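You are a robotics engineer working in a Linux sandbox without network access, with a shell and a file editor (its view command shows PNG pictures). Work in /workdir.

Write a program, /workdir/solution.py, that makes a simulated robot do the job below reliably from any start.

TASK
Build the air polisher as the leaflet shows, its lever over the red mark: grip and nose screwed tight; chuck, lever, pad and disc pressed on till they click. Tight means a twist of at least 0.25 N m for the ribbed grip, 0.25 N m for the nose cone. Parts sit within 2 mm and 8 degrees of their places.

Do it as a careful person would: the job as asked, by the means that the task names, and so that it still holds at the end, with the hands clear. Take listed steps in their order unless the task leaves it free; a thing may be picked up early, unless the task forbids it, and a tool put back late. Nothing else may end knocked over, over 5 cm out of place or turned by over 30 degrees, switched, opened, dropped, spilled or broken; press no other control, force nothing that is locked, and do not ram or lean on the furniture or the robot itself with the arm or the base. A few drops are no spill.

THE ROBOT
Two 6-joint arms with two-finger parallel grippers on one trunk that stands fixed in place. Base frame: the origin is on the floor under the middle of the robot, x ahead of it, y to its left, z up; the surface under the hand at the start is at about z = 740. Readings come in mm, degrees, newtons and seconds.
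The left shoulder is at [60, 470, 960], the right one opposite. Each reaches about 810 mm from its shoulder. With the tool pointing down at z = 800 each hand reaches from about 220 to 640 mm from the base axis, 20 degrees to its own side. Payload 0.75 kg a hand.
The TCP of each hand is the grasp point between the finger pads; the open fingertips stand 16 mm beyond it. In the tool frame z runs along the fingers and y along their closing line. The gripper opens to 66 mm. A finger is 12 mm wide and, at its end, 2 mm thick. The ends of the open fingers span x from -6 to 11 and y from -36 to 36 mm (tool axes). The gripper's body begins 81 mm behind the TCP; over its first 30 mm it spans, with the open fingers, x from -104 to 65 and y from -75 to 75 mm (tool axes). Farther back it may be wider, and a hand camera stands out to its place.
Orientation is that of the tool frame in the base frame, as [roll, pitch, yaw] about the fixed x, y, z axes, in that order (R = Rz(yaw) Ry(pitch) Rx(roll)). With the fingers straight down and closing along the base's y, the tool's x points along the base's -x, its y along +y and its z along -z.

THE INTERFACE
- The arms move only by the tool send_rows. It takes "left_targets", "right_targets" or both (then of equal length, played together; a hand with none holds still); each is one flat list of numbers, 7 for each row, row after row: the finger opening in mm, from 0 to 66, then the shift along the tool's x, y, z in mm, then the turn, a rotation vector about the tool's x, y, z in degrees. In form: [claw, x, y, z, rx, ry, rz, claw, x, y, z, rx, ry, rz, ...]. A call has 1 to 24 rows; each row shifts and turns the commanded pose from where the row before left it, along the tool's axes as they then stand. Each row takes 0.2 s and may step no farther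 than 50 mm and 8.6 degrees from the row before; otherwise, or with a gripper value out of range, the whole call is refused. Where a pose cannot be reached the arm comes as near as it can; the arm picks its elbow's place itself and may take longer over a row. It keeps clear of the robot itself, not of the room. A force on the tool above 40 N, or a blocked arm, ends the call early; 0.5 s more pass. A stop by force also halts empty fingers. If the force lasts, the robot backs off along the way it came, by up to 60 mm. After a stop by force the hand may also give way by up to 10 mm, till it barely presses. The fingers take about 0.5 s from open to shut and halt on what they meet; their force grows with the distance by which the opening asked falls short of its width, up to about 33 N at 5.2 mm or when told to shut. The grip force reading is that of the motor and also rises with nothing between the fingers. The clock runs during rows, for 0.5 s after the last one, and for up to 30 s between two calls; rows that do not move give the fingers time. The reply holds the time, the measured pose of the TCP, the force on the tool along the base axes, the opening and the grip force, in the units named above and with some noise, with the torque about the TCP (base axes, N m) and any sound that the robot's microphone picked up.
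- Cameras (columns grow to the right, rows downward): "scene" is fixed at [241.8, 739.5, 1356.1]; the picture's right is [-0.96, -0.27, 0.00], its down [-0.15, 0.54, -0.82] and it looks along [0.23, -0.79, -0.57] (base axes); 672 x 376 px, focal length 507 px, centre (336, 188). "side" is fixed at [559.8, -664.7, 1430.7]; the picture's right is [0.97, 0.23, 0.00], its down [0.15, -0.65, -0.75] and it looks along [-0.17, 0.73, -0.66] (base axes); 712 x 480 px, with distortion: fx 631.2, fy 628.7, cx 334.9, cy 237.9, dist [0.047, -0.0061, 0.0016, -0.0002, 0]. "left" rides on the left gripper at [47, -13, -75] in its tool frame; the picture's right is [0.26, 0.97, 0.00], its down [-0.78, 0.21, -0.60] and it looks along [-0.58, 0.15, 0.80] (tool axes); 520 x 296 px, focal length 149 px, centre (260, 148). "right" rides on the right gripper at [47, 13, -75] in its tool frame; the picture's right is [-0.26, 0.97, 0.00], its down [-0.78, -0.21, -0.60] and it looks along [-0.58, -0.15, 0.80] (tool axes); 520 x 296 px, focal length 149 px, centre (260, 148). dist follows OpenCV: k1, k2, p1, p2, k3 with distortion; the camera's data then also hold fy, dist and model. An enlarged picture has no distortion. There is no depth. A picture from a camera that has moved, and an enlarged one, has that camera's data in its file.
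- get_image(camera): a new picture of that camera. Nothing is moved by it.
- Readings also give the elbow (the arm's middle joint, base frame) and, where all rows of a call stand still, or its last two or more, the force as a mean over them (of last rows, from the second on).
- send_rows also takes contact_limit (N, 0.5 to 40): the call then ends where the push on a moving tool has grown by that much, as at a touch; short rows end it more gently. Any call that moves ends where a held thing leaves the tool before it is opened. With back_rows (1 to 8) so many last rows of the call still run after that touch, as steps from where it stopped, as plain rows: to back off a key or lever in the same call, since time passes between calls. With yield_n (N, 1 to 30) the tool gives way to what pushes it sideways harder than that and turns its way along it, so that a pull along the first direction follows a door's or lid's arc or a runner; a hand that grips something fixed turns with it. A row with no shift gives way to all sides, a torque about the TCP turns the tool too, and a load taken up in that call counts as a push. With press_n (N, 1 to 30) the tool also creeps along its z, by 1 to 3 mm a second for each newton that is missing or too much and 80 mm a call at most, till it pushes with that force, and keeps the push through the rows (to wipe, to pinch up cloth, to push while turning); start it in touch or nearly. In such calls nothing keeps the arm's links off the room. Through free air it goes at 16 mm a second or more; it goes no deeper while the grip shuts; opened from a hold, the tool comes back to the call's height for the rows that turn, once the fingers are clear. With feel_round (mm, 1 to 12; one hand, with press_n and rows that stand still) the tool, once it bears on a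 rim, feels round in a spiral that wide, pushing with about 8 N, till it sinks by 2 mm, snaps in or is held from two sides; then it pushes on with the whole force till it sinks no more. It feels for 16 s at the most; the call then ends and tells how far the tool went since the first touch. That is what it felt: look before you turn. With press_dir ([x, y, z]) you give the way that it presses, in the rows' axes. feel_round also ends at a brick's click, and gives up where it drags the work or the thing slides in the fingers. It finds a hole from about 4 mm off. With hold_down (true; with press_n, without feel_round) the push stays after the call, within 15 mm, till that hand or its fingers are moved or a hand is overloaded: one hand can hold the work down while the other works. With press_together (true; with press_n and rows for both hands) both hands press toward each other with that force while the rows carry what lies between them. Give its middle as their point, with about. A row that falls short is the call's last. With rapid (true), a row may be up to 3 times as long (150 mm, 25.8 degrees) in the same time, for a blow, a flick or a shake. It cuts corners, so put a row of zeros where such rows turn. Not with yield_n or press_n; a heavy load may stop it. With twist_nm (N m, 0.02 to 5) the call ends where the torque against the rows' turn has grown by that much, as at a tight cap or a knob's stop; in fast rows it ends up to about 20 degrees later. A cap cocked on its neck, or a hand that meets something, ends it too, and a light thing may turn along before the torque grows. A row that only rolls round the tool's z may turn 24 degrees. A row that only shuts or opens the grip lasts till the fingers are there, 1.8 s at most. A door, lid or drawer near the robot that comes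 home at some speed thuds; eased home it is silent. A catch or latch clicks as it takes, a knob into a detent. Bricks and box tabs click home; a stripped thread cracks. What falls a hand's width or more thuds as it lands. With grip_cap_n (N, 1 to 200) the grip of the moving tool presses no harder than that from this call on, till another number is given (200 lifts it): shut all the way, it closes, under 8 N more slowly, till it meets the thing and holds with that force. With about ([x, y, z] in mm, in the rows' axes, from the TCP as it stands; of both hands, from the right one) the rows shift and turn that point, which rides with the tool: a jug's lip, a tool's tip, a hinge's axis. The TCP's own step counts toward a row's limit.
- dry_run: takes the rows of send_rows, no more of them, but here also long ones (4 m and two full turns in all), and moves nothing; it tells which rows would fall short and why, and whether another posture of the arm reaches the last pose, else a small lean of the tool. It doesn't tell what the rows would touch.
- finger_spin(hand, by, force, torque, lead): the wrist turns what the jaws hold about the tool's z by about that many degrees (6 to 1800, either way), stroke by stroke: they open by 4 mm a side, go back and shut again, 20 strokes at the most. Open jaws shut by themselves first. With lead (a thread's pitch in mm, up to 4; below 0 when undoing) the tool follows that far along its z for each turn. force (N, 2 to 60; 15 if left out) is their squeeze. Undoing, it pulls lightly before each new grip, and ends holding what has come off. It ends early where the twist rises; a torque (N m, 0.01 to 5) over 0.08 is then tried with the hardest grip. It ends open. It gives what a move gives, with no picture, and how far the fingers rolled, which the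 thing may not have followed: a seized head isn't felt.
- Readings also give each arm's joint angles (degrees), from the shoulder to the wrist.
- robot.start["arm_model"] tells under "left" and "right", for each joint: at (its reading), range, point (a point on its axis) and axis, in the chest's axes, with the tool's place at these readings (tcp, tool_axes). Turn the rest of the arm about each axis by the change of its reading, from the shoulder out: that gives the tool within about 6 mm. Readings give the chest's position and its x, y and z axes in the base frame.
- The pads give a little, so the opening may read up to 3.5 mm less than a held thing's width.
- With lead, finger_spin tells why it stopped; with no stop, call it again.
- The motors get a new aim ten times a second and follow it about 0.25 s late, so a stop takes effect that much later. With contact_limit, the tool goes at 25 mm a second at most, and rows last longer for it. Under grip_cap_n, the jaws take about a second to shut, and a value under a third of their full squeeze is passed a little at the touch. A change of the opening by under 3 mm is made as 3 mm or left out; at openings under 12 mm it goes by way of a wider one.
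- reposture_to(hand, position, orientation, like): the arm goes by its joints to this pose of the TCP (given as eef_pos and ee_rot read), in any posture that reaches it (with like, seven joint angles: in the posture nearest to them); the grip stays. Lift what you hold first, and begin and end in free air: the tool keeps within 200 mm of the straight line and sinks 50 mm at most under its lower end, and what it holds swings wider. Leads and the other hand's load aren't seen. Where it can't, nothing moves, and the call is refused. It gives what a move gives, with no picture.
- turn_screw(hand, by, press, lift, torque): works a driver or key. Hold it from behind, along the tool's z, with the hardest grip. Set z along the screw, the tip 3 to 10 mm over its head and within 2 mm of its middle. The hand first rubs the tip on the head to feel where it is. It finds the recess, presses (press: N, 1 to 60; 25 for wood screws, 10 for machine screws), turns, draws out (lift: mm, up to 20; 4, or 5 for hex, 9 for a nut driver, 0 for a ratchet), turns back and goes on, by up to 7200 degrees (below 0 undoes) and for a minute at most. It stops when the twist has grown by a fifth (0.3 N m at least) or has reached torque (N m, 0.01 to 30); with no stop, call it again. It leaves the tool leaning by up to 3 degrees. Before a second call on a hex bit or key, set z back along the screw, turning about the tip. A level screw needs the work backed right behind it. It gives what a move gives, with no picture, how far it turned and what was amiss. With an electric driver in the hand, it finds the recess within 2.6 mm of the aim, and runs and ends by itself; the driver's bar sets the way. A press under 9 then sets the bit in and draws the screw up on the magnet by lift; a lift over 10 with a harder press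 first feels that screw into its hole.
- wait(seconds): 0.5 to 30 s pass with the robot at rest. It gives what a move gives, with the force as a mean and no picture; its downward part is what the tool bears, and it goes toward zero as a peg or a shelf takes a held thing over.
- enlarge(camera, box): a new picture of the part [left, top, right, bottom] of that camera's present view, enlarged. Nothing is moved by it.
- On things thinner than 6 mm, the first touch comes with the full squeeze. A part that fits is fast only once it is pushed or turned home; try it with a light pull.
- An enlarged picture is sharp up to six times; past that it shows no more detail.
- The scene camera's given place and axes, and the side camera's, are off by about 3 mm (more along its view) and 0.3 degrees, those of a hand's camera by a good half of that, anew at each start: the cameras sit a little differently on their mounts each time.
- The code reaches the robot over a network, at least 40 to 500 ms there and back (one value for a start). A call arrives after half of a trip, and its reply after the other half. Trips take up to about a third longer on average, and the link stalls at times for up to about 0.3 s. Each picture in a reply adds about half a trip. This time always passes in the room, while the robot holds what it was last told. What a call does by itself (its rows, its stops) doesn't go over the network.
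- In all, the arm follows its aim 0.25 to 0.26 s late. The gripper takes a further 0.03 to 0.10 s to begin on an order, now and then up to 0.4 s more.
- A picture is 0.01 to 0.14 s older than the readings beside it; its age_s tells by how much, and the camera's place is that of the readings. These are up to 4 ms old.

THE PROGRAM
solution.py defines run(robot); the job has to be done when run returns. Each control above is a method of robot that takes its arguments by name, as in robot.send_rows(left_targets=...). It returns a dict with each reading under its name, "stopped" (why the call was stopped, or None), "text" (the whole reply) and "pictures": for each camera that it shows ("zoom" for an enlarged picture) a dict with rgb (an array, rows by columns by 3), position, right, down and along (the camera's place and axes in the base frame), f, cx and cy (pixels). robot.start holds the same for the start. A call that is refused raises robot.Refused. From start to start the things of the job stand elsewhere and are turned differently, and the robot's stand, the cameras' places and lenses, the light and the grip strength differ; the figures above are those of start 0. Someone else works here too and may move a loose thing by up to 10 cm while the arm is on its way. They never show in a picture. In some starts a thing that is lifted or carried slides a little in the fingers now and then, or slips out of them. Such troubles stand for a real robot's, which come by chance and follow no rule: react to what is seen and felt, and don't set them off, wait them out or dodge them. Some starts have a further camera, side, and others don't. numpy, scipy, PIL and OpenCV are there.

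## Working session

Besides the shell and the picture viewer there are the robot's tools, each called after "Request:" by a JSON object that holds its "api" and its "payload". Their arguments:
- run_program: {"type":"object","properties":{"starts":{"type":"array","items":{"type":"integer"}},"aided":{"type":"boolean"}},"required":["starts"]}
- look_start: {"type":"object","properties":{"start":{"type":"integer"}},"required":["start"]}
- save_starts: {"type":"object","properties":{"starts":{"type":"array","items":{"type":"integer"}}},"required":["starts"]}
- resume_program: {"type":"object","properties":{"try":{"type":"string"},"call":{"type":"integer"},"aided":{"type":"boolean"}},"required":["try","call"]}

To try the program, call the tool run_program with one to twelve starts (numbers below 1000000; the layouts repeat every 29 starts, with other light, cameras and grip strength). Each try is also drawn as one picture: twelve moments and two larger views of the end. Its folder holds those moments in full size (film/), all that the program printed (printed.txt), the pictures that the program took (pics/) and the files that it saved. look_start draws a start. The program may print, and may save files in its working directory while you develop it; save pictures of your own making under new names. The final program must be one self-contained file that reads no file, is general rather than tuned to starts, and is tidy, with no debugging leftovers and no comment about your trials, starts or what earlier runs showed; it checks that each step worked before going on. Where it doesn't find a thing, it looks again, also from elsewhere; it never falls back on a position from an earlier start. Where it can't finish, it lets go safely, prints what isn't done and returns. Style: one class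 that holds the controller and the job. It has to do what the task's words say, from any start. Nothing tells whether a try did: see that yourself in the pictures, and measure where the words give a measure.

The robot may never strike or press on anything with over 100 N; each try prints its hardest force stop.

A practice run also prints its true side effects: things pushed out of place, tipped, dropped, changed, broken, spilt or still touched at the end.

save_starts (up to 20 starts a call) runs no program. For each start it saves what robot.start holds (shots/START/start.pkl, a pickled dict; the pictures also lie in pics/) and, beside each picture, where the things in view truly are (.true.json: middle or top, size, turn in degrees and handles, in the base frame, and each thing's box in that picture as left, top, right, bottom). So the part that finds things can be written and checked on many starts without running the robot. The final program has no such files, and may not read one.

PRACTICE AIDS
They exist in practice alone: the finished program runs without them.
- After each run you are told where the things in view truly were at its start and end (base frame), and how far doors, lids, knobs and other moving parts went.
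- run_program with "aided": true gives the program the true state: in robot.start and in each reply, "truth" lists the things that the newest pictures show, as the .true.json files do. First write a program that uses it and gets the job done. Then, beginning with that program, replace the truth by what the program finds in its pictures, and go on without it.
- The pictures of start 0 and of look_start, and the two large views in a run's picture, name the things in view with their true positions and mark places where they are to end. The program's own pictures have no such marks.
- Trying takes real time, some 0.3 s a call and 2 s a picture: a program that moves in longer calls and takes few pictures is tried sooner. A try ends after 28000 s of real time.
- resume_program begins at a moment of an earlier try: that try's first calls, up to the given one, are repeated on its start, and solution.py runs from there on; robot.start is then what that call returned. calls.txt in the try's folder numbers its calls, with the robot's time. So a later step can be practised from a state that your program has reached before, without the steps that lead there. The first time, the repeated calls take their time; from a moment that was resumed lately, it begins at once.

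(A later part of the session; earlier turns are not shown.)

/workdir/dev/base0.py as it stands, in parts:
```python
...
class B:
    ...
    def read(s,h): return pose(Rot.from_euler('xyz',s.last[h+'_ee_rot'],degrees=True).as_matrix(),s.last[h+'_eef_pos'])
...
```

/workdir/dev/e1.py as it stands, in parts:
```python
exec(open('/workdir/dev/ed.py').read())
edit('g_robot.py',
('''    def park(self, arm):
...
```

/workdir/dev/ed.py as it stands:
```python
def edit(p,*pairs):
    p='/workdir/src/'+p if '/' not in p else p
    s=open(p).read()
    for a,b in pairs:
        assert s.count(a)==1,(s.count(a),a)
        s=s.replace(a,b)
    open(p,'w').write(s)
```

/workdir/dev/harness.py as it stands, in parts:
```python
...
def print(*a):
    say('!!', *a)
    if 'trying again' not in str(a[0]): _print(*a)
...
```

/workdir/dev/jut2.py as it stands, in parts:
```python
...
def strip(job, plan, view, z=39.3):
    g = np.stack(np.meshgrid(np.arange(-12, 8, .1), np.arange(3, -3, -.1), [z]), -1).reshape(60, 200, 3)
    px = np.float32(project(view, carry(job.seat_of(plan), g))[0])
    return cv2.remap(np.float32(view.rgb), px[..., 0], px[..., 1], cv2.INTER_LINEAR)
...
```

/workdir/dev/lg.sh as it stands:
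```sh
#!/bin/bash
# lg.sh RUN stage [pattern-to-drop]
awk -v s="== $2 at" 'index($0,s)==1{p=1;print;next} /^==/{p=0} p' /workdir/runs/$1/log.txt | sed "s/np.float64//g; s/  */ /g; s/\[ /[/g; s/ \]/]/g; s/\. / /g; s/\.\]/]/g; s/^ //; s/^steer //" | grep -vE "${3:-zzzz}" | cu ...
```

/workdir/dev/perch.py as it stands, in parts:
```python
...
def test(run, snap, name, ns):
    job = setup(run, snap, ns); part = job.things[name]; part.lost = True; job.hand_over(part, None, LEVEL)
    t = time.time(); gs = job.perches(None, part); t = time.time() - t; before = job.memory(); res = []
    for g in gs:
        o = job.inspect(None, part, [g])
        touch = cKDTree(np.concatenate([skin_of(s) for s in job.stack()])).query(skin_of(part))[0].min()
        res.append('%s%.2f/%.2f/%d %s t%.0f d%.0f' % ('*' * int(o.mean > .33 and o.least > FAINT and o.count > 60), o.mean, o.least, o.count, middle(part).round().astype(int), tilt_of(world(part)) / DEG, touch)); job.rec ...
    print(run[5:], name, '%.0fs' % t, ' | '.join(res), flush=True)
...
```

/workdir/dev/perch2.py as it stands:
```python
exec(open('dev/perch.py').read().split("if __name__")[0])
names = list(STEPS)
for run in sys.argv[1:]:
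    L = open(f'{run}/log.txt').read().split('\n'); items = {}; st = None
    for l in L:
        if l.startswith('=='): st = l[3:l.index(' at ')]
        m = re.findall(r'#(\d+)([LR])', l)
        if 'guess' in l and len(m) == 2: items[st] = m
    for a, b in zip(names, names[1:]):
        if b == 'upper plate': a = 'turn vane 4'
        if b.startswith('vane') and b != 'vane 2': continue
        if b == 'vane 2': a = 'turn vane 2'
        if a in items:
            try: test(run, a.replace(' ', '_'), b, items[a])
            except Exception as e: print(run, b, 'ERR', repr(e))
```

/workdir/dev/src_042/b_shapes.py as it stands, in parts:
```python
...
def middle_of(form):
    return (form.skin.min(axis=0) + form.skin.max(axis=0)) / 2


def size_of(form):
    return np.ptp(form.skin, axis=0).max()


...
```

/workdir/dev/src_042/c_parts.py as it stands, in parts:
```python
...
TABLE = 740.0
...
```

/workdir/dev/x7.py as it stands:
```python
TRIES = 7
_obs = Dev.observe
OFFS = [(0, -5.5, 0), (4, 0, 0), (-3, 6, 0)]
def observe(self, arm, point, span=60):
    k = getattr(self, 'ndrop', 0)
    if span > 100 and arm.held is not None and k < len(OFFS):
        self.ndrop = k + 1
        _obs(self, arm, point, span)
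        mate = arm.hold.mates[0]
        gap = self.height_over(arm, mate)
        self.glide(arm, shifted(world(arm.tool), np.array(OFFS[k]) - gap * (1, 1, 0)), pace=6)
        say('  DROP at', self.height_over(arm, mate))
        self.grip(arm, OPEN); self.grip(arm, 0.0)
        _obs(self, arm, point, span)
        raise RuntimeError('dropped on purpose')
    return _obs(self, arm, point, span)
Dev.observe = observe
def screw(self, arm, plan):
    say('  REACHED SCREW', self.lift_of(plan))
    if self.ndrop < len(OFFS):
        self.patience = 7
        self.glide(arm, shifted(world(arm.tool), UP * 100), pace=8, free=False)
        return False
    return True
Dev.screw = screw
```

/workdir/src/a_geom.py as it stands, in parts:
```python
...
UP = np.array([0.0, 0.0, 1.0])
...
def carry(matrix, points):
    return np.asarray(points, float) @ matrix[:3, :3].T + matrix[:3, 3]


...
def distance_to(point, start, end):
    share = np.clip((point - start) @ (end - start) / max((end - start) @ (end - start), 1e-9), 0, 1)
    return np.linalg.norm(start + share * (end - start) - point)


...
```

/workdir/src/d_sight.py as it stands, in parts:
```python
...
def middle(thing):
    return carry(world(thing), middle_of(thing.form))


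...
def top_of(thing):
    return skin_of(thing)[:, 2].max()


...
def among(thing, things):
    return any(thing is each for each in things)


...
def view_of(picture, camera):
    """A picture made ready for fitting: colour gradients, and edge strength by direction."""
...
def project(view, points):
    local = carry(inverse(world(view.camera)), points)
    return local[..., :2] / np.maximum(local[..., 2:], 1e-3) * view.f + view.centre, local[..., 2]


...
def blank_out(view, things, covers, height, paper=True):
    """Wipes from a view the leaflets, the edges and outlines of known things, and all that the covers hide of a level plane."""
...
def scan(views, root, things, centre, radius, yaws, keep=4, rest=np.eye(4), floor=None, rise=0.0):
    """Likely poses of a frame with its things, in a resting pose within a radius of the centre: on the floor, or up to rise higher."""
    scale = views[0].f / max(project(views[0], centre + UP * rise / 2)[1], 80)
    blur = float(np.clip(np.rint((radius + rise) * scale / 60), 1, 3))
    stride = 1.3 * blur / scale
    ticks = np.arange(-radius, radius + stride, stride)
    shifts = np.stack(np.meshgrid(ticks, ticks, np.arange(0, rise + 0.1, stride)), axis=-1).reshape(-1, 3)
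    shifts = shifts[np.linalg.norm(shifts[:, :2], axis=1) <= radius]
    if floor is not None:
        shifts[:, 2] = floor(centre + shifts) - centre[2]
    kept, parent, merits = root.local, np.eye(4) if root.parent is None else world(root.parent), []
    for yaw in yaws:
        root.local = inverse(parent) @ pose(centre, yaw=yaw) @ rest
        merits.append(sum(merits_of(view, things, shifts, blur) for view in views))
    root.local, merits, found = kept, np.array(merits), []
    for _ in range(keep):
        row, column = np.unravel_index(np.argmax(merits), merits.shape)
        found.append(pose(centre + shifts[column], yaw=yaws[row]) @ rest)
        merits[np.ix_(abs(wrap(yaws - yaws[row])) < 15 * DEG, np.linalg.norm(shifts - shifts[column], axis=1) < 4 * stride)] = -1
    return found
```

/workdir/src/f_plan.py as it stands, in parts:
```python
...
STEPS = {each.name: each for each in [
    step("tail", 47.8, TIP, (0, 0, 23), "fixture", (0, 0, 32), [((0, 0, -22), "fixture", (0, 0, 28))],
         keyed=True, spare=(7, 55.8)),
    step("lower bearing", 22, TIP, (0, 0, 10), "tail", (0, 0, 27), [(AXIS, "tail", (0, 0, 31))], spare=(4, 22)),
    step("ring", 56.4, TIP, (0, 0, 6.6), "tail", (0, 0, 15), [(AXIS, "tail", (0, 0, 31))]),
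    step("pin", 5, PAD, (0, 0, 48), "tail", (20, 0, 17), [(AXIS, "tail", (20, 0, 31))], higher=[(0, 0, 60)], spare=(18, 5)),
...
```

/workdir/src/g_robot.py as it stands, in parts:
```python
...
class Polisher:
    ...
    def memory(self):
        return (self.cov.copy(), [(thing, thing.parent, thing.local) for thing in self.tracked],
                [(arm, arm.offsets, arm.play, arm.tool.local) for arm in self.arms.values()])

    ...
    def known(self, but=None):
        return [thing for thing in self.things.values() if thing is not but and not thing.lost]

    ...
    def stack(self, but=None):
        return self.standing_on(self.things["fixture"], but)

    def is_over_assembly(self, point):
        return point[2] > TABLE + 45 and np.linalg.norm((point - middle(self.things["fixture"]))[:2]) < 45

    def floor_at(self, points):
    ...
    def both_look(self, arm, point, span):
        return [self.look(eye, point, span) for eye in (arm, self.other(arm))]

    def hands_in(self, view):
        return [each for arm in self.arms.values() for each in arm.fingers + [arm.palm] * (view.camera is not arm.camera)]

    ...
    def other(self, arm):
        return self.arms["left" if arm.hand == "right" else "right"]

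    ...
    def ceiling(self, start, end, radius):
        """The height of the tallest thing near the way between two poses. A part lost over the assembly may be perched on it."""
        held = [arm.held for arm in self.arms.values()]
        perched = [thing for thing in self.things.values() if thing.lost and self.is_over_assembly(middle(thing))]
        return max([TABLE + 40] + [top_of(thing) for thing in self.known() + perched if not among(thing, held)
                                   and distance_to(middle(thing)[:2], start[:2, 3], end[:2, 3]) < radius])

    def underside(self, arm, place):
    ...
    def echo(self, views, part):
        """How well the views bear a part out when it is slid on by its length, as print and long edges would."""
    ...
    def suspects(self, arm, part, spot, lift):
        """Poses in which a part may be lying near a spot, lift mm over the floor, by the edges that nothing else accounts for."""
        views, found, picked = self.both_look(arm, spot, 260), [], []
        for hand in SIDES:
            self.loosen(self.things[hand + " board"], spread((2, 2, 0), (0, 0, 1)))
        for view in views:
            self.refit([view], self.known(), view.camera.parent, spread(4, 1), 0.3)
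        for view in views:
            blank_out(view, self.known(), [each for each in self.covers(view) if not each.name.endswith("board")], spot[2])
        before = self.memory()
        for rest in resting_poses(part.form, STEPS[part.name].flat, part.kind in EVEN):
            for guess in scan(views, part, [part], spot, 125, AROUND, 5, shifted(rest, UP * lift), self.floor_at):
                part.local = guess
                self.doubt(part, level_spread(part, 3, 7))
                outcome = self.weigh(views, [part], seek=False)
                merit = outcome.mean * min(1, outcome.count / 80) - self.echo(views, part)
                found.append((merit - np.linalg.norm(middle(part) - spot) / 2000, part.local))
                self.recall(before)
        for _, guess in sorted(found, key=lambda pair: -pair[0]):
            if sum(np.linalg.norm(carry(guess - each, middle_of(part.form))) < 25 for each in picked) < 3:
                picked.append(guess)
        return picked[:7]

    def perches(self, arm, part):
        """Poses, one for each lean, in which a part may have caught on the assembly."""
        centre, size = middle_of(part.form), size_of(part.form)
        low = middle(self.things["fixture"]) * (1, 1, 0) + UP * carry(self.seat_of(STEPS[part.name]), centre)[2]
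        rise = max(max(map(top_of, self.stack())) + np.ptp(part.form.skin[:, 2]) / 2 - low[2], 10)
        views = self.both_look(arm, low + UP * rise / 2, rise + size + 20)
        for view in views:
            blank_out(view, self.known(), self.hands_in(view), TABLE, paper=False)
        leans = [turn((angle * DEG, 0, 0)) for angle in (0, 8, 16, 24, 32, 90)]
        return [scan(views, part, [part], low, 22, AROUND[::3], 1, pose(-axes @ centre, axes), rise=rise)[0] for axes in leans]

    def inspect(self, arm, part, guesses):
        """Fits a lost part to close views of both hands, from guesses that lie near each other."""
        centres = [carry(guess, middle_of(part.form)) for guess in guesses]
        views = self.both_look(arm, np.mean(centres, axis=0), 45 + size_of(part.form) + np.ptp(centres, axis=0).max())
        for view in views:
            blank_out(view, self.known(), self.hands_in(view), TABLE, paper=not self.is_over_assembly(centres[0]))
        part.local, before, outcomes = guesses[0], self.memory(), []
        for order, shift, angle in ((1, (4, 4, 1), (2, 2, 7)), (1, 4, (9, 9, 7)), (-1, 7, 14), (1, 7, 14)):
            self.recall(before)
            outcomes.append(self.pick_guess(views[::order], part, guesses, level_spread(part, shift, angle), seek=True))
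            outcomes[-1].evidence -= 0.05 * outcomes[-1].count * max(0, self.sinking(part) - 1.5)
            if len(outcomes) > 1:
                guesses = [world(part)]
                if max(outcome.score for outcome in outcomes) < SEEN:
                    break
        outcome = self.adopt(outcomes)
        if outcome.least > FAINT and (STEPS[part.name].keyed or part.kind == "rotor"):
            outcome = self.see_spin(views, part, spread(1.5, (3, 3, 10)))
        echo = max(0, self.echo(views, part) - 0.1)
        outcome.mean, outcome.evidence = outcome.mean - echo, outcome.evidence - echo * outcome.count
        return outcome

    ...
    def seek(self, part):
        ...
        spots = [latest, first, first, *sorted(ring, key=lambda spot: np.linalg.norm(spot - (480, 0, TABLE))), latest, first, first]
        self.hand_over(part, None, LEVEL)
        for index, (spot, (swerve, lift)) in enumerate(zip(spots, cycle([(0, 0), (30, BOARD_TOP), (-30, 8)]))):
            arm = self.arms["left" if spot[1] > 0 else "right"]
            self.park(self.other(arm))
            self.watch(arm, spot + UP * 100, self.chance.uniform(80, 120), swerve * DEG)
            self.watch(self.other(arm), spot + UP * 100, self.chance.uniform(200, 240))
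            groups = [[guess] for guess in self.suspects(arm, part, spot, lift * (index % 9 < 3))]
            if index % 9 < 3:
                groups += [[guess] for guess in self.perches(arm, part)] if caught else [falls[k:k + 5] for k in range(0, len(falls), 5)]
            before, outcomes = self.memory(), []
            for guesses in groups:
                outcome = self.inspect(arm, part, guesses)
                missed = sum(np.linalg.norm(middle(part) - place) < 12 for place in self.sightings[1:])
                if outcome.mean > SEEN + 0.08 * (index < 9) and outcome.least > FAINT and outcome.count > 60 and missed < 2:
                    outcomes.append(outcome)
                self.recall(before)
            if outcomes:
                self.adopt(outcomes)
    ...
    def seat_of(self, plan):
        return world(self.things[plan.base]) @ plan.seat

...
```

```bash
cd /workdir && cat /tmp/p1.txt /tmp/p2.txt | cut -c1-330; free -m
```

```text
041_start31 lower bearing 34s 0.07/0.03/318 [486  -7 814] t0 d4 | 0.04/0.02/348 [484  19 812] t8 d2 | 0.02/0.03/268 [489   1 805] t16 d0 | 0.06/0.04/361 [487  21 807] t24 d1 | 0.03/0.02/263 [491  20 805] t32 d0 | 0.08/0.06/204 [483   0 806] t90 d1
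041_start31 ring 25s 0.05/0.06/413 [503   4 793] t0 d2 | 0.03/0.04/441 [504   6 794] t8 d1 | 0.06/0.03/388 [503  11 794] t16 d1 | 0.02/0.02/406 [507   1 795] t24 d1 | 0.04/0.04/701 [501   8 810] t32 d2 | 0.03/0.02/446 [499   4 810] t90 d1
041_start31 pin 25s 0.02/0.08/72 [504  -2 825] t0 d1 | 0.00/0.07/63 [506   1 824] t8 d1 | 0.01/0.07/75 [499   2 824] t16 d0 | 0.01/0.04/123 [480  11 832] t24 d1 | 0.01/0.05/131 [482  17 826] t32 d1 | 0.05/0.06/206 [480   5 826] t90 d12
041_start31 lower plate 89s 0.06/0.05/453 [514   8 857] t0 d5 | 0.07/0.08/410 [508 -12 856] t8 d2 | 0.07/0.04/507 [514  -8 854] t16 d2 | 0.33/0.05/339 [525  19 848] t37 d1 | 0.35/0.03/351 [517 -16 841] t30 d2 | 0.05/0.02/400 [518   4 833] t90 d1
041_start31 rotor 171s 0.06/0.05/673 [496   5 852] t0 d1 | 0.06/0.06/630 [497   5 853] t8 d0 | 0.04/0.04/413 [515  22 851] t16 d1 | 0.06/0.04/457 [513  20 852] t24 d1 | 0.09/0.03/492 [502  27 854] t32 d1 | 0.08/0.04/318 [507  11 855] t90 d6
041_start31 cylinder 108s 0.06/0.05/547 [519  14 889] t0 d1 | 0.37/0.08/232 [524   6 847] t42 d1 | 0.24/0.04/451 [521  -9 868] t18 d0 | 0.21/0.18/334 [510  -4 864] t38 d0 | 0.32/0.13/308 [527  -8 908] t18 d1 | 0.20/0.04/361 [488  24 870] t91 d2
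042_start39 lower bearing 38s 0.04/0.04/317 [491   3 807] t0 d1 | 0.05/0.04/285 [494   5 805] t8 d1 | 0.04/0.02/326 [493  17 805] t16 d1 | 0.04/0.02/332 [493  18 806] t24 d1 | 0.05/0.02/268 [490  12 806] t32 d1 | 0.06/0.04/214 [501  -2 808] t90 d1
042_start39 ring 24s 0.06/0.05/679 [499   2 802] t0 d3 | 0.06/0.05/671 [501   3 802] t8 d1 | 0.06/0.02/536 [500   8 803] t16 d2 | 0.01/0.02/404 [507  -5 796] t24 d1 | 0.06/0.04/600 [491   0 815] t32 d1 | 0.02/0.03/423 [499  11 801] t90 d1
042_start39 pin 25s 0.00/0.08/56 [506  -1 825] t0 d1 | 0.00/0.07/62 [506  -7 824] t8 d0 | 0.00/0.06/66 [502  -2 824] t16 d1 | 0.01/0.06/65 [489  -9 824] t24 d1 | 0.00/0.05/92 [493  15 824] t32 d1 | 0.07/0.04/147 [500  13 824] t90 d10
042_start39 lower plate 92s *0.41/0.30/339 [534 -19 848] t29 d1 | *0.37/0.35/353 [531 -36 850] t29 d11 | *0.39/0.38/349 [533 -34 849] t29 d10 | 0.06/0.06/312 [518  10 860] t24 d1 | 0.24/0.04/236 [522  26 854] t30 d3 | 0.05/0.03/384 [520  -4 827] t90 d1
042_start39 rotor 175s 0.04/0.03/511 [495  -3 858] t0 d1 | 0.05/0.05/571 [493  -1 854] t8 d1 | 0.04/0.03/548 [491  -7 852] t16 d1 | 0.04/0.02/510 [487 -12 858] t24 d1 | 0.02/0.02/638 [489  -9 856] t32 d3 | 0.06/0.02/312 [511   6 854] t90 d3
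042_start39 cylinder 106s 0.06/0.07/504 [482 -13 885] t0 d1 | 0.06/0.04/570 [512 -15 895] t8 d0 | 0.23/0.02/423 [519  22 869] t36 d1 | 0.32/0.02/417 [525  26 866] t36 d1 | 0.29/0.07/440 [535 -18 869] t28 d2 | 0.04/0.03/534 [511  13 872] t90 d1
               total        used        free      shared  buff/cache   available
Mem:            3984        1733        2037          13         509        2251
Swap:              0           0           0
```

```bash
cd /workdir && kill -- -$(cat /tmp/bash_jobs.1000/639c5b278f9b/pid); cat > /tmp/e.py <<'EOF'
exec(open('dev/ed.py').read())
edit('g_robot.py',
('''    def is_over_assembly(self, point):
        return point[2] > TABLE + 45 and np.linalg.norm((point - middle(self.things["fixture"]))[:2]) < 45
''','''    def is_over_assembly(self, point, radius=45):
        return point[2] > TABLE + 45 and np.linalg.norm((point - middle(self.things["fixture"]))[:2]) < radius
'''),
('''rise + size + 20)
''','''max(rise + size + 20, 150))
'''),
('''        for view in views:
            blank_out(view, self.known(), self.hands_in(view), TABLE, paper=not self.is_over_assembly(centres[0]))
''','''        perched = self.is_over_assembly(centres[0], 25)
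        for view in views:
            blank_out(view, self.known(), self.hands_in(view), TABLE, paper=not perched)
'''),
('''        echo = max(0, self.echo(views, part) - 0.1)
''','''        echo = outcome.mean if perched and not self.is_over_assembly(middle(part), 25) else max(0, self.echo(views, part) - 0.1)
'''))
EOF
python /tmp/e.py
python - <<'EOF'
s=open('/workdir/dev/perch.py').read()
s=s.replace("""    t = time.time(); gs = job.perches(None, part);""","""    full = job.both_look
    def half(*a):
        out = []
        for v in full():
            k = min(1, 2.0 / (v.f / project(v, middle(job.things['tail']) + UP * 50)[1]))
            out.append(view_of(dict(rgb=cv2.resize(v.rgb, None, fx=k, fy=k, interpolation=cv2.INTER_AREA), f=v.f * k, cx=(v.centre[0] + .5) * k, cy=(v.centre[1] + .5) * k), v.camera))
        return out
    job.both_look = half
    t = time.time(); gs = job.perches(None, part); job.both_look = full;""")
open('/workdir/dev/perch.py','w').write(s)
EOF
cat > dev/perch3.py <<'EOF'
import sys,re
for l in sys.stdin:
    m=re.match(r'(\S+ [a-z0-9 ]+?) (\d+)s (.*)',l.strip())
    if not m: print(l.strip()); continue
    rs=m.group(3).split(' | '); best=max(rs,key=lambda r:(r[0]=='*',float(r.lstrip('*').split('/')[1])>.16,float(r.lstrip('*').split('/')[0])))
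    print(m.group(1),m.group(2)+'s',sum(r[0]=='*' for r in rs),best)
EOF
export OMP_NUM_THREADS=1; (timeout 560 python dev/perch2.py runs/041_start31 > /tmp/p1.txt &  timeout 560 python dev/perch2.py runs/042_start39 > /tmp/p2.txt; wait); cat /tmp/p1.txt /tmp/p2.txt | python dev/perch3.py
```

```text
041_start31 lower bearing 16s 0 0.00/0.37/50 [530  -1 833] t34 d21
041_start31 ring 72s 0 0.06/0.06/503 [500   3 799] t16 d1
041_start31 pin 33s 0 0.03/0.06/194 [479   9 828] t90 d14
041_start31 lower plate 6s 0 0.10/0.08/416 [511   9 851] t90 d1
041_start31 rotor 10s 0 0.10/0.05/210 [507   6 862] t90 d3
041_start31 cylinder 21s 0 0.38/0.05/345 [513  18 858] t41 d1
041_start31 vane 2 7s 0 0.00/0.46/166 [523 -16 864] t97 d4
041_start31 upper plate 10s 0 0.00/0.27/354 [515 -19 860] t37 d1
041_start31 upper bearing 7s 4 *0.58/0.46/162 [518  10 860] t39 d0
041_start31 spacer 4s 1 *0.46/0.35/109 [512  23 894] t41 d7
041_start31 grip 26s 0 0.06/0.03/494 [516  -8 858] t8 d0
041_start31 chuck 47s 0 0.00/0.30/0 [495 -15 905] t0 d1
041_start31 pad 15s 0 0.22/0.08/397 [505  15 915] t31 d1
041_start31 disc 69s 0 0.18/0.07/316 [499   8 942] t12 d1
042_start39 lower bearing 17s 0 0.05/0.04/177 [494  15 805] t90 d1
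042_start39 ring 72s 0 0.06/0.06/425 [502  -1 794] t0 d2
042_start39 pin 32s 0 0.04/0.05/196 [479  10 826] t90 d12
042_start39 lower plate 21s 0 0.00/0.27/357 [528 -40 851] t29 d16
042_start39 rotor 12s 0 0.05/0.05/542 [494  -1 854] t8 d1
042_start39 cylinder 20s 0 0.31/0.06/453 [519  15 870] t36 d1
042_start39 vane 2 6s 1 *0.47/0.28/63 [518  -1 886] t87 d3
042_start39 upper plate 11s 0 0.00/0.36/259 [525   8 868] t31 d3
042_start39 upper bearing 6s 0 0.41/0.08/200 [496  18 887] t33 d4
042_start39 spacer 14s 0 0.07/0.05/116 [514  -1 885] t35 d3
042_start39 grip 18s 0 0.05/0.04/447 [516 -12 868] t8 d1
042_start39 chuck 58s 0 0.00/0.30/0 [494 -21 905] t0 d2
042_start39 pad 14s 0 0.20/0.05/302 [504  -3 912] t40 d1
042_start39 disc 81s 0 0.20/0.11/294 [499  -3 940] t10 d1
```

```bash
cd /workdir && cat > /tmp/e.py <<'EOF'
exec(open('dev/ed.py').read())
edit('d_sight.py',
('''    blur = float(np.clip(np.rint((radius + rise) * scale / 60), 1, 3))
''','''    blur = 3.0 if rise else float(np.clip(np.rint(radius * scale / 60), 1, 3))
'''))
edit('g_robot.py',
('''        perched = [thing for thing in self.things.values() if thing.lost and self.is_over_assembly(middle(thing))]
        return max([TABLE + 40] + [top_of(thing) for thing in self.known() + perched if not among(thing, held)
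                                   and distance_to(middle(thing)[:2], start[:2, 3], end[:2, 3]) < radius])
''','''        tops = [(middle(thing), top_of(thing)) for thing in self.known() if not among(thing, held)]
        tops += [(place, place[2] + 30) for place in self.sightings[:1] if self.is_over_assembly(place)]
        return max([TABLE + 40] + [top for place, top in tops if distance_to(place[:2], start[:2, 3], end[:2, 3]) < radius])
'''),
('''            if index % 9 < 3:
                groups += [[guess] for guess in self.perches(arm, part)] if caught else [falls[k:k + 5] for k in range(0, len(falls), 5)]
''','''            if index % 9 < 3 and not caught:
                groups += [falls[k:k + 5] for k in range(0, len(falls), 5)]
            elif index % 9 < 3 and index > 0:
                groups += [[guess] for guess in self.perches(arm, part)]
'''))
EOF
python /tmp/e.py; python dev/lint.py | tail -4; python dev/perch.py | python dev/perch3.py; sed -n '/def perches/,/def follow_board/p' src/g_robot.py; ./mk.sh grip runs/042_start42/snap_spacer.pkl dev/x7.py
```

```text
attrs {'reply', 'tried', 'cov', 'chance', 'things', 'tracked', 'sightings', 'robot', 'clicked', 'patience', 'arms'}
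unused methods {'__init__', 'build'}
unused globals []
max line 146 lines 2252
045_start42 grip 8s 0 0.32/0.46/374 [509  -9 887] t26 d1
045_start42 grip 8s 5 *0.35/0.48/362 [509  -9 888] t25 d0
042_start42 grip 4s 5 *0.38/0.32/209 [508 -10 887] t26 d1
    def perches(self, arm, part):
        """Poses, one for each lean, in which a part may have caught on the assembly."""
        centre, size = middle_of(part.form), size_of(part.form)
        low = middle(self.things["fixture"]) * (1, 1, 0) + UP * carry(self.seat_of(STEPS[part.name]), centre)[2]
        rise = max(max(map(top_of, self.stack())) + np.ptp(part.form.skin[:, 2]) / 2 - low[2], 10)
        views = self.both_look(arm, low + UP * rise / 2, max(rise + size + 20, 150))
        for view in views:
            blank_out(view, self.known(), self.hands_in(view), TABLE, paper=False)
        leans = [turn((angle * DEG, 0, 0)) for angle in (0, 8, 16, 24, 32, 90)]
        return [scan(views, part, [part], low, 22, AROUND[::3], 1, pose(-axes @ centre, axes), rise=rise)[0] for axes in leans]

    def inspect(self, arm, part, guesses):
        """Fits a lost part to close views of both hands, from guesses that lie near each other."""
        centres = [carry(guess, middle_of(part.form)) for guess in guesses]
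        views = self.both_look(arm, np.mean(centres, axis=0), 45 + size_of(part.form) + np.ptp(centres, axis=0).max())
        perched = self.is_over_assembly(centres[0], 25)
        for view in views:
            blank_out(view, self.known(), self.hands_in(view), TABLE, paper=not perched)
        part.local, before, outcomes = guesses[0], self.memory(), []
        for order, shift, angle in ((1, (4, 4, 1), (2, 2, 7)), (1, 4, (9, 9, 7)), (-1, 7, 14), (1, 7, 14)):
            self.recall(before)
            outcomes.append(self.pick_guess(views[::order], part, guesses, level_spread(part, shift, angle), seek=True))
            outcomes[-1].evidence -= 0.05 * outcomes[-1].count * max(0, self.sinking(part) - 1.5)
            if len(outcomes) > 1:
                guesses = [world(part)]
                if max(outcome.score for outcome in outcomes) < SEEN:
                    break
        outcome = self.adopt(outcomes)
        if outcome.least > FAINT and (STEPS[part.name].keyed or part.kind == "rotor"):
            outcome = self.see_spin(views, part, spread(1.5, (3, 3, 10)))
        echo = outcome.mean if perched and not self.is_over_assembly(middle(part), 25) else max(0, self.echo(views, part) - 0.1)
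        outcome.mean, outcome.evidence = outcome.mean - echo, outcome.evidence - echo * outcome.count
        return outcome

    def see_spin(self, views, part, cov):
        """Fits a part from all the turns about its axis that look much alike."""
        angles = (0, np.pi)[:1 + (part.kind == "lever")] if STEPS[part.name].flat else AROUND[::3]
        return self.pick_guess(views, part, [world(part) @ pose(yaw=angle) for angle in angles], cov)

    def seek(self, part):
        """Finds a part that has been moved or has fallen: from several sides, farther out, and last by faint signs.

        A place where it has been seen twice already, without being got hold of, is passed over.
        """
        last, self.sightings = world(part), self.sightings or [middle(part)]
        latest, first = (place * (1, 1, 0) + UP * (TABLE + 8) for place in (middle(part), self.sightings[0]))
        falls = [shifted(last, -UP * drop) for drop in np.arange(0, skin_of(part)[:, 2].min() - TABLE + 5, 8)][::-1]
        caught = self.is_over_assembly(self.sightings[0])
        ring = [first + 150 * heading(angle) for angle in AROUND[::10] + self.chance.uniform(0, np.pi)]
        spots = [latest, first, first, *sorted(ring, key=lambda spot: np.linalg.norm(spot - (480, 0, TABLE))), latest, first, first]
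        self.hand_over(part, None, LEVEL)
        for index, (spot, (swerve, lift)) in enumerate(zip(spots, cycle([(0, 0), (30, BOARD_TOP), (-30, 8)]))):
            arm = self.arms["left" if spot[1] > 0 else "right"]
            self.park(self.other(arm))
            self.watch(arm, spot + UP * 100, self.chance.uniform(80, 120), swerve * DEG)
            self.watch(self.other(arm), spot + UP * 100, self.chance.uniform(200, 240))
            groups = [[guess] for guess in self.suspects(arm, part, spot, lift * (index % 9 < 3))]
            if index % 9 < 3 and not caught:
                groups += [falls[k:k + 5] for k in range(0, len(falls), 5)]
            elif index % 9 < 3 and index > 0:
                groups += [[guess] for guess in self.perches(arm, part)]
            before, outcomes = self.memory(), []
            for guesses in groups:
                outcome = self.inspect(arm, part, guesses)
                missed = sum(np.linalg.norm(middle(part) - place) < 12 for place in self.sightings[1:])
                if outcome.mean > SEEN + 0.08 * (index < 9) and outcome.least > FAINT and outcome.count > 60 and missed < 2:
                    outcomes.append(outcome)
                self.recall(before)
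            if outcomes:
                self.adopt(outcomes)
                self.sightings.append(middle(part))
                part.lost, part.strayed = False, True
                return self.park(self.other(arm))
        part.local, self.sightings, self.patience = last, self.sightings[:1], self.patience - 3
        raise RuntimeError(f"the {part.name} is not to be seen")

    def follow_board(self, arm, part):
call 832
```

```bash
cd /workdir && cat > /tmp/e.py <<'EOF'
exec(open('dev/ed.py').read())
edit('g_robot.py',
('''    def is_over_assembly(self, point, radius=45):
        return point[2] > TABLE + 45 and np.linalg.norm((point - middle(self.things["fixture"]))[:2]) < radius
''','''    def is_over_assembly(self, point):
        return point[2] > TABLE + 45 and np.linalg.norm((point - middle(self.things["fixture"]))[:2]) < 45
'''),
('''        centre, size = middle_of(part.form), size_of(part.form)
        low = middle(self.things["fixture"]) * (1, 1, 0) + UP * carry(self.seat_of(STEPS[part.name]), centre)[2]
        rise = max(max(map(top_of, self.stack())) + np.ptp(part.form.skin[:, 2]) / 2 - low[2], 10)
        views = self.both_look(arm, low + UP * rise / 2, max(rise + size + 20, 150))
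''','''        centre = middle_of(part.form)
        low = carry(self.seat_of(STEPS[part.name]), centre)
        rise = max(max(map(top_of, self.stack())) + np.ptp(part.form.skin[:, 2]) / 2 - low[2], 10)
        views = self.both_look(arm, low + UP * rise / 2, max(rise + size_of(part.form) + 20, 150))
'''),
('''    def inspect(self, arm, part, guesses):
        """Fits a lost part to close views of both hands, from guesses that lie near each other."""
''','''    def inspect(self, arm, part, guesses, perched):
        """Fits a lost part to close views of both hands, from guesses that lie near each other.

        A perched part stands out against the leaflet, whose print must not draw the fit off the assembly.
        """
'''),
('''        perched = self.is_over_assembly(centres[0], 25)
''',''),
('''        echo = outcome.mean if perched and not self.is_over_assembly(middle(part), 25) else max(0, self.echo(views, part) - 0.1)
''','''        adrift = perched and np.linalg.norm((middle(part) - self.seat_of(STEPS[part.name])[:3, 3])[:2]) > 25
        echo = outcome.mean if adrift else max(0, self.echo(views, part) - 0.1)
'''),
('''        caught = self.is_over_assembly(self.sightings[0])
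''',''),
('''            groups = [[guess] for guess in self.suspects(arm, part, spot, lift * (index % 9 < 3))]
            if index % 9 < 3 and not caught:
                groups += [falls[k:k + 5] for k in range(0, len(falls), 5)]
            elif index % 9 < 3 and index > 0:
                groups += [[guess] for guess in self.perches(arm, part)]
            before, outcomes = self.memory(), []
            for guesses in groups:
                outcome = self.inspect(arm, part, guesses)
''','''            near = index % 9 < 3
            groups = [([guess], False) for guess in self.suspects(arm, part, spot, lift * near)]
            groups += [(falls[k:k + 5], False) for k in range(0, len(falls) * near, 5)]
            if near and index > 0 and self.is_over_assembly(self.sightings[0]):
                groups += [([guess], True) for guess in self.perches(arm, part)]
            before, outcomes = self.memory(), []
            for guesses, perched in groups:
                outcome = self.inspect(arm, part, guesses, perched)
'''))
EOF
python /tmp/e.py; sed -i 's/job.inspect(None, part, \[g\])/job.inspect(None, part, [g], True)/' dev/perch.py; python dev/lint.py | grep -v "^unused [a-z_]* [a-z]*$"; python dev/perch.py | python dev/perch3.py; ./mk.sh grip runs/042_start42/snap_spacer.pkl dev/x7.py
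```

```text
attrs {'arms', 'tracked', 'robot', 'clicked', 'chance', 'patience', 'sightings', 'reply', 'things', 'cov', 'tried'}
unused methods {'__init__', 'build'}
unused globals []
max line 146 lines 2254
045_start42 grip 8s 0 0.32/0.46/373 [509  -9 887] t26 d1
045_start42 grip 8s 5 *0.35/0.48/359 [509  -9 887] t25 d1
042_start42 grip 3s 5 *0.38/0.33/210 [508 -10 887] t26 d1
call 832
```

Request:
{"api": "resume_program", "payload": {"try": "042_start42", "call": 832}}

```text
start 42: the program ran to its end; ended at 2023 s after 380 calls; force stops 0; side effects: dg grip is still touched; picture: runs/046_start42/film.png
truly, at the start (base frame, mm): tail head middle [365.0, -117.0, 771.0], turned -103.0 degrees; exhaust ring middle [329.0, -252.0, 760.0], turned -103.0 degrees; locating pin middle [519.0, 107.0, 779.0], turned -89.0 degrees; ball bearing middle [364.0, 162.0, 762.0], turned -89.0 degrees; end plate middle [365.0, 236.0, 760.0], turned -89.0 degrees; ball bearing middle [418.0, 163.0, 762.0], turned -89.0 degrees; end plate middle [439.0, 237.0, 760.0], turned -89.0 degrees; motor cylinder middle [515.0, 239.0, 776.0], turned -89.0 degrees; rotor middle [514.0, 165.0, 796.0], turned -89.0 degrees; vane middle [365.0, 104.0, 765.0], turned -89.0 degrees; vane middle [401.0, 104.0, 765.0], turned -89.0 degrees; vane middle [437.0, 105.0, 765.0], turned -89.0 degrees; vane middle [473.0, 106.0, 765.0], turned -89.0 degrees; shaft spacer middle [464.0, 164.0, 764.0], turned -89.0 degrees; ribbed grip middle [478.0, -282.0, 794.0], turned -103.0 degrees; nose cone middle [437.0, -175.0, 771.0], turned -103.0 degrees
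truly, at the end (base frame, mm): tail head middle [487.0, 0.0, 777.0], turned -91.0 degrees; exhaust ring middle [495.0, 1.0, 791.0], turned -43.0 degrees; end plate middle [495.0, 0.0, 807.0], turned -90.0 degrees; ball bearing middle [495.0, 1.0, 857.0], turned -95.0 degrees; end plate middle [494.0, 2.0, 856.0], turned -94.0 degrees; motor cylinder middle [494.0, 1.0, 831.0], turned -90.0 degrees; rotor middle [495.0, 1.0, 851.0], turned -93.0 degrees; shaft spacer middle [494.0, 2.0, 871.0], turned -106.0 degrees; ribbed grip middle [494.0, 1.0, 838.0], turned -137.0 degrees; nose cone middle [437.0, -175.0, 771.0], turned -103.0 degrees; chuck middle [352.0, -187.0, 769.0], turned -103.0 degrees; backing pad middle [497.0, -201.0, 760.0], turned -103.0 degrees; fleece disc middle [404.0, -266.0, 770.0], turned -103.0 degrees; paddle lever middle [508.0, -137.0, 785.0], turned -103.0 degrees; polisher leaflet middle [714.0, 25.0, 873.0], turned -91.0 degrees; housing parts board middle [418.0, -197.0, 754.0], turned -103.0 degrees
done ['grip'] calls 1212 real 906
```

```bash
cd /workdir && dev/lg.sh 046_start42 grip '^#[0-9]+ [lr] |^settle|^fit|^refit|^twist|^guess|^grip|^travel' 150 | head -60
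```

```text
== grip at call 832, time 1332, real 0
hold right cost 1.2 lean 25 az 40 world-lean 25 at [0 0 65] spot [2.5 0 7] room 20 1s
DROP at [1.56 -6.74 67.14]
!! grip: the grip is not to be seen in the jaws; trying again
SEEK grip [499 -3 967]
FOUND [499.8 -13.2 885.6] tilt 25 181s
hold right cost 3.0 lean 25 az 80 world-lean 50 at [0 0 65] spot [2.5 0 7] room 20 0s
SLID [1.77 0 -0.19] [0.48 0.14 -0.23]
DROP at [3.04 1.25 64.78]
!! grip: the assembly is not to be seen; trying again
SEEK grip [500 5 971]
FOUND [513.8 7.1 887.8] tilt 25 188s
hold left cost 6.2 lean 45 az -120 world-lean 25 at [-0 0 65] spot [2.5 0 7] room 20 0s
DROP at [-2.44 6.39 62.2]
!! grip: the assembly is not to be seen; trying again
SEEK grip [495 12 963]
FOUND [497.9 15.2 881.8] tilt 17 167s
hold left cost 2.0 lean 25 az 90 world-lean 42 at [0 0 65] spot [2.5 0 7] room 20 1s
enter upper plate
in [-0.22 -0.25 -1.64]
down [0.91 -0.46 5.4] [0.7, 0.8, 1.5]
REACHED SCREW 5.401272548972429
!! done ['grip'] calls 1212 real 906
```

```bash
cd /workdir && rm -rf dev/src_047 && cp -r src dev/src_047 && cat src/[a-g]_*.py > solution.py && python -m py_compile solution.py && python -c "
import solution; print([n for n in dir(solution) if isinstance(getattr(solution,n),type) and getattr(solution,n).__module__=='solution'])"; grep -nE "open\(|pickle|truth\"|import os|imwrite|TODO|XXX" solution.py; grep -n "#" solution.py | cut -c1-140; grep -n "print(" solution.py; wc solution.py; rm -rf runs/0[0-3]*/pics runs/0[0-2]*/ov; df -h . | tail -1
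```

```text
['Polisher']
20:# ---------------------------------------------------------------- poses
141:# ---------------------------------------------------------------- shapes
306:# ---------------------------------------------------------------- the kit
388:# Where the parts stand on their boards: shape, x, y, z of the shape's origin, and turn in degrees.
421:# ---------------------------------------------------------------- fitting shapes to pictures
739:# ---------------------------------------------------------------- arm kinematics
781:# ---------------------------------------------------------------- the steps of the leaflet
893:# ---------------------------------------------------------------- controller and job
923:    # ------------------------------------------------------------ what is known, and how well
1045:    # ------------------------------------------------------------ looking
1194:    # ------------------------------------------------------------ moving
1479:    # ------------------------------------------------------------ finding a part that has strayed
1603:    # ------------------------------------------------------------ taking a part
1846:    # ------------------------------------------------------------ putting a part in
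1986:    # ------------------------------------------------------------ pressing
2028:    # ------------------------------------------------------------ turning
2175:    # ------------------------------------------------------------ the job
2222:                print(f"{name}: {trouble}; trying again")
2250:        print("Not done: " + ", ".join(undone) if undone else "The polisher is built.")
  2254  14685 120562 solution.py
/dev/vda        252G   24G   58G  30% /
```

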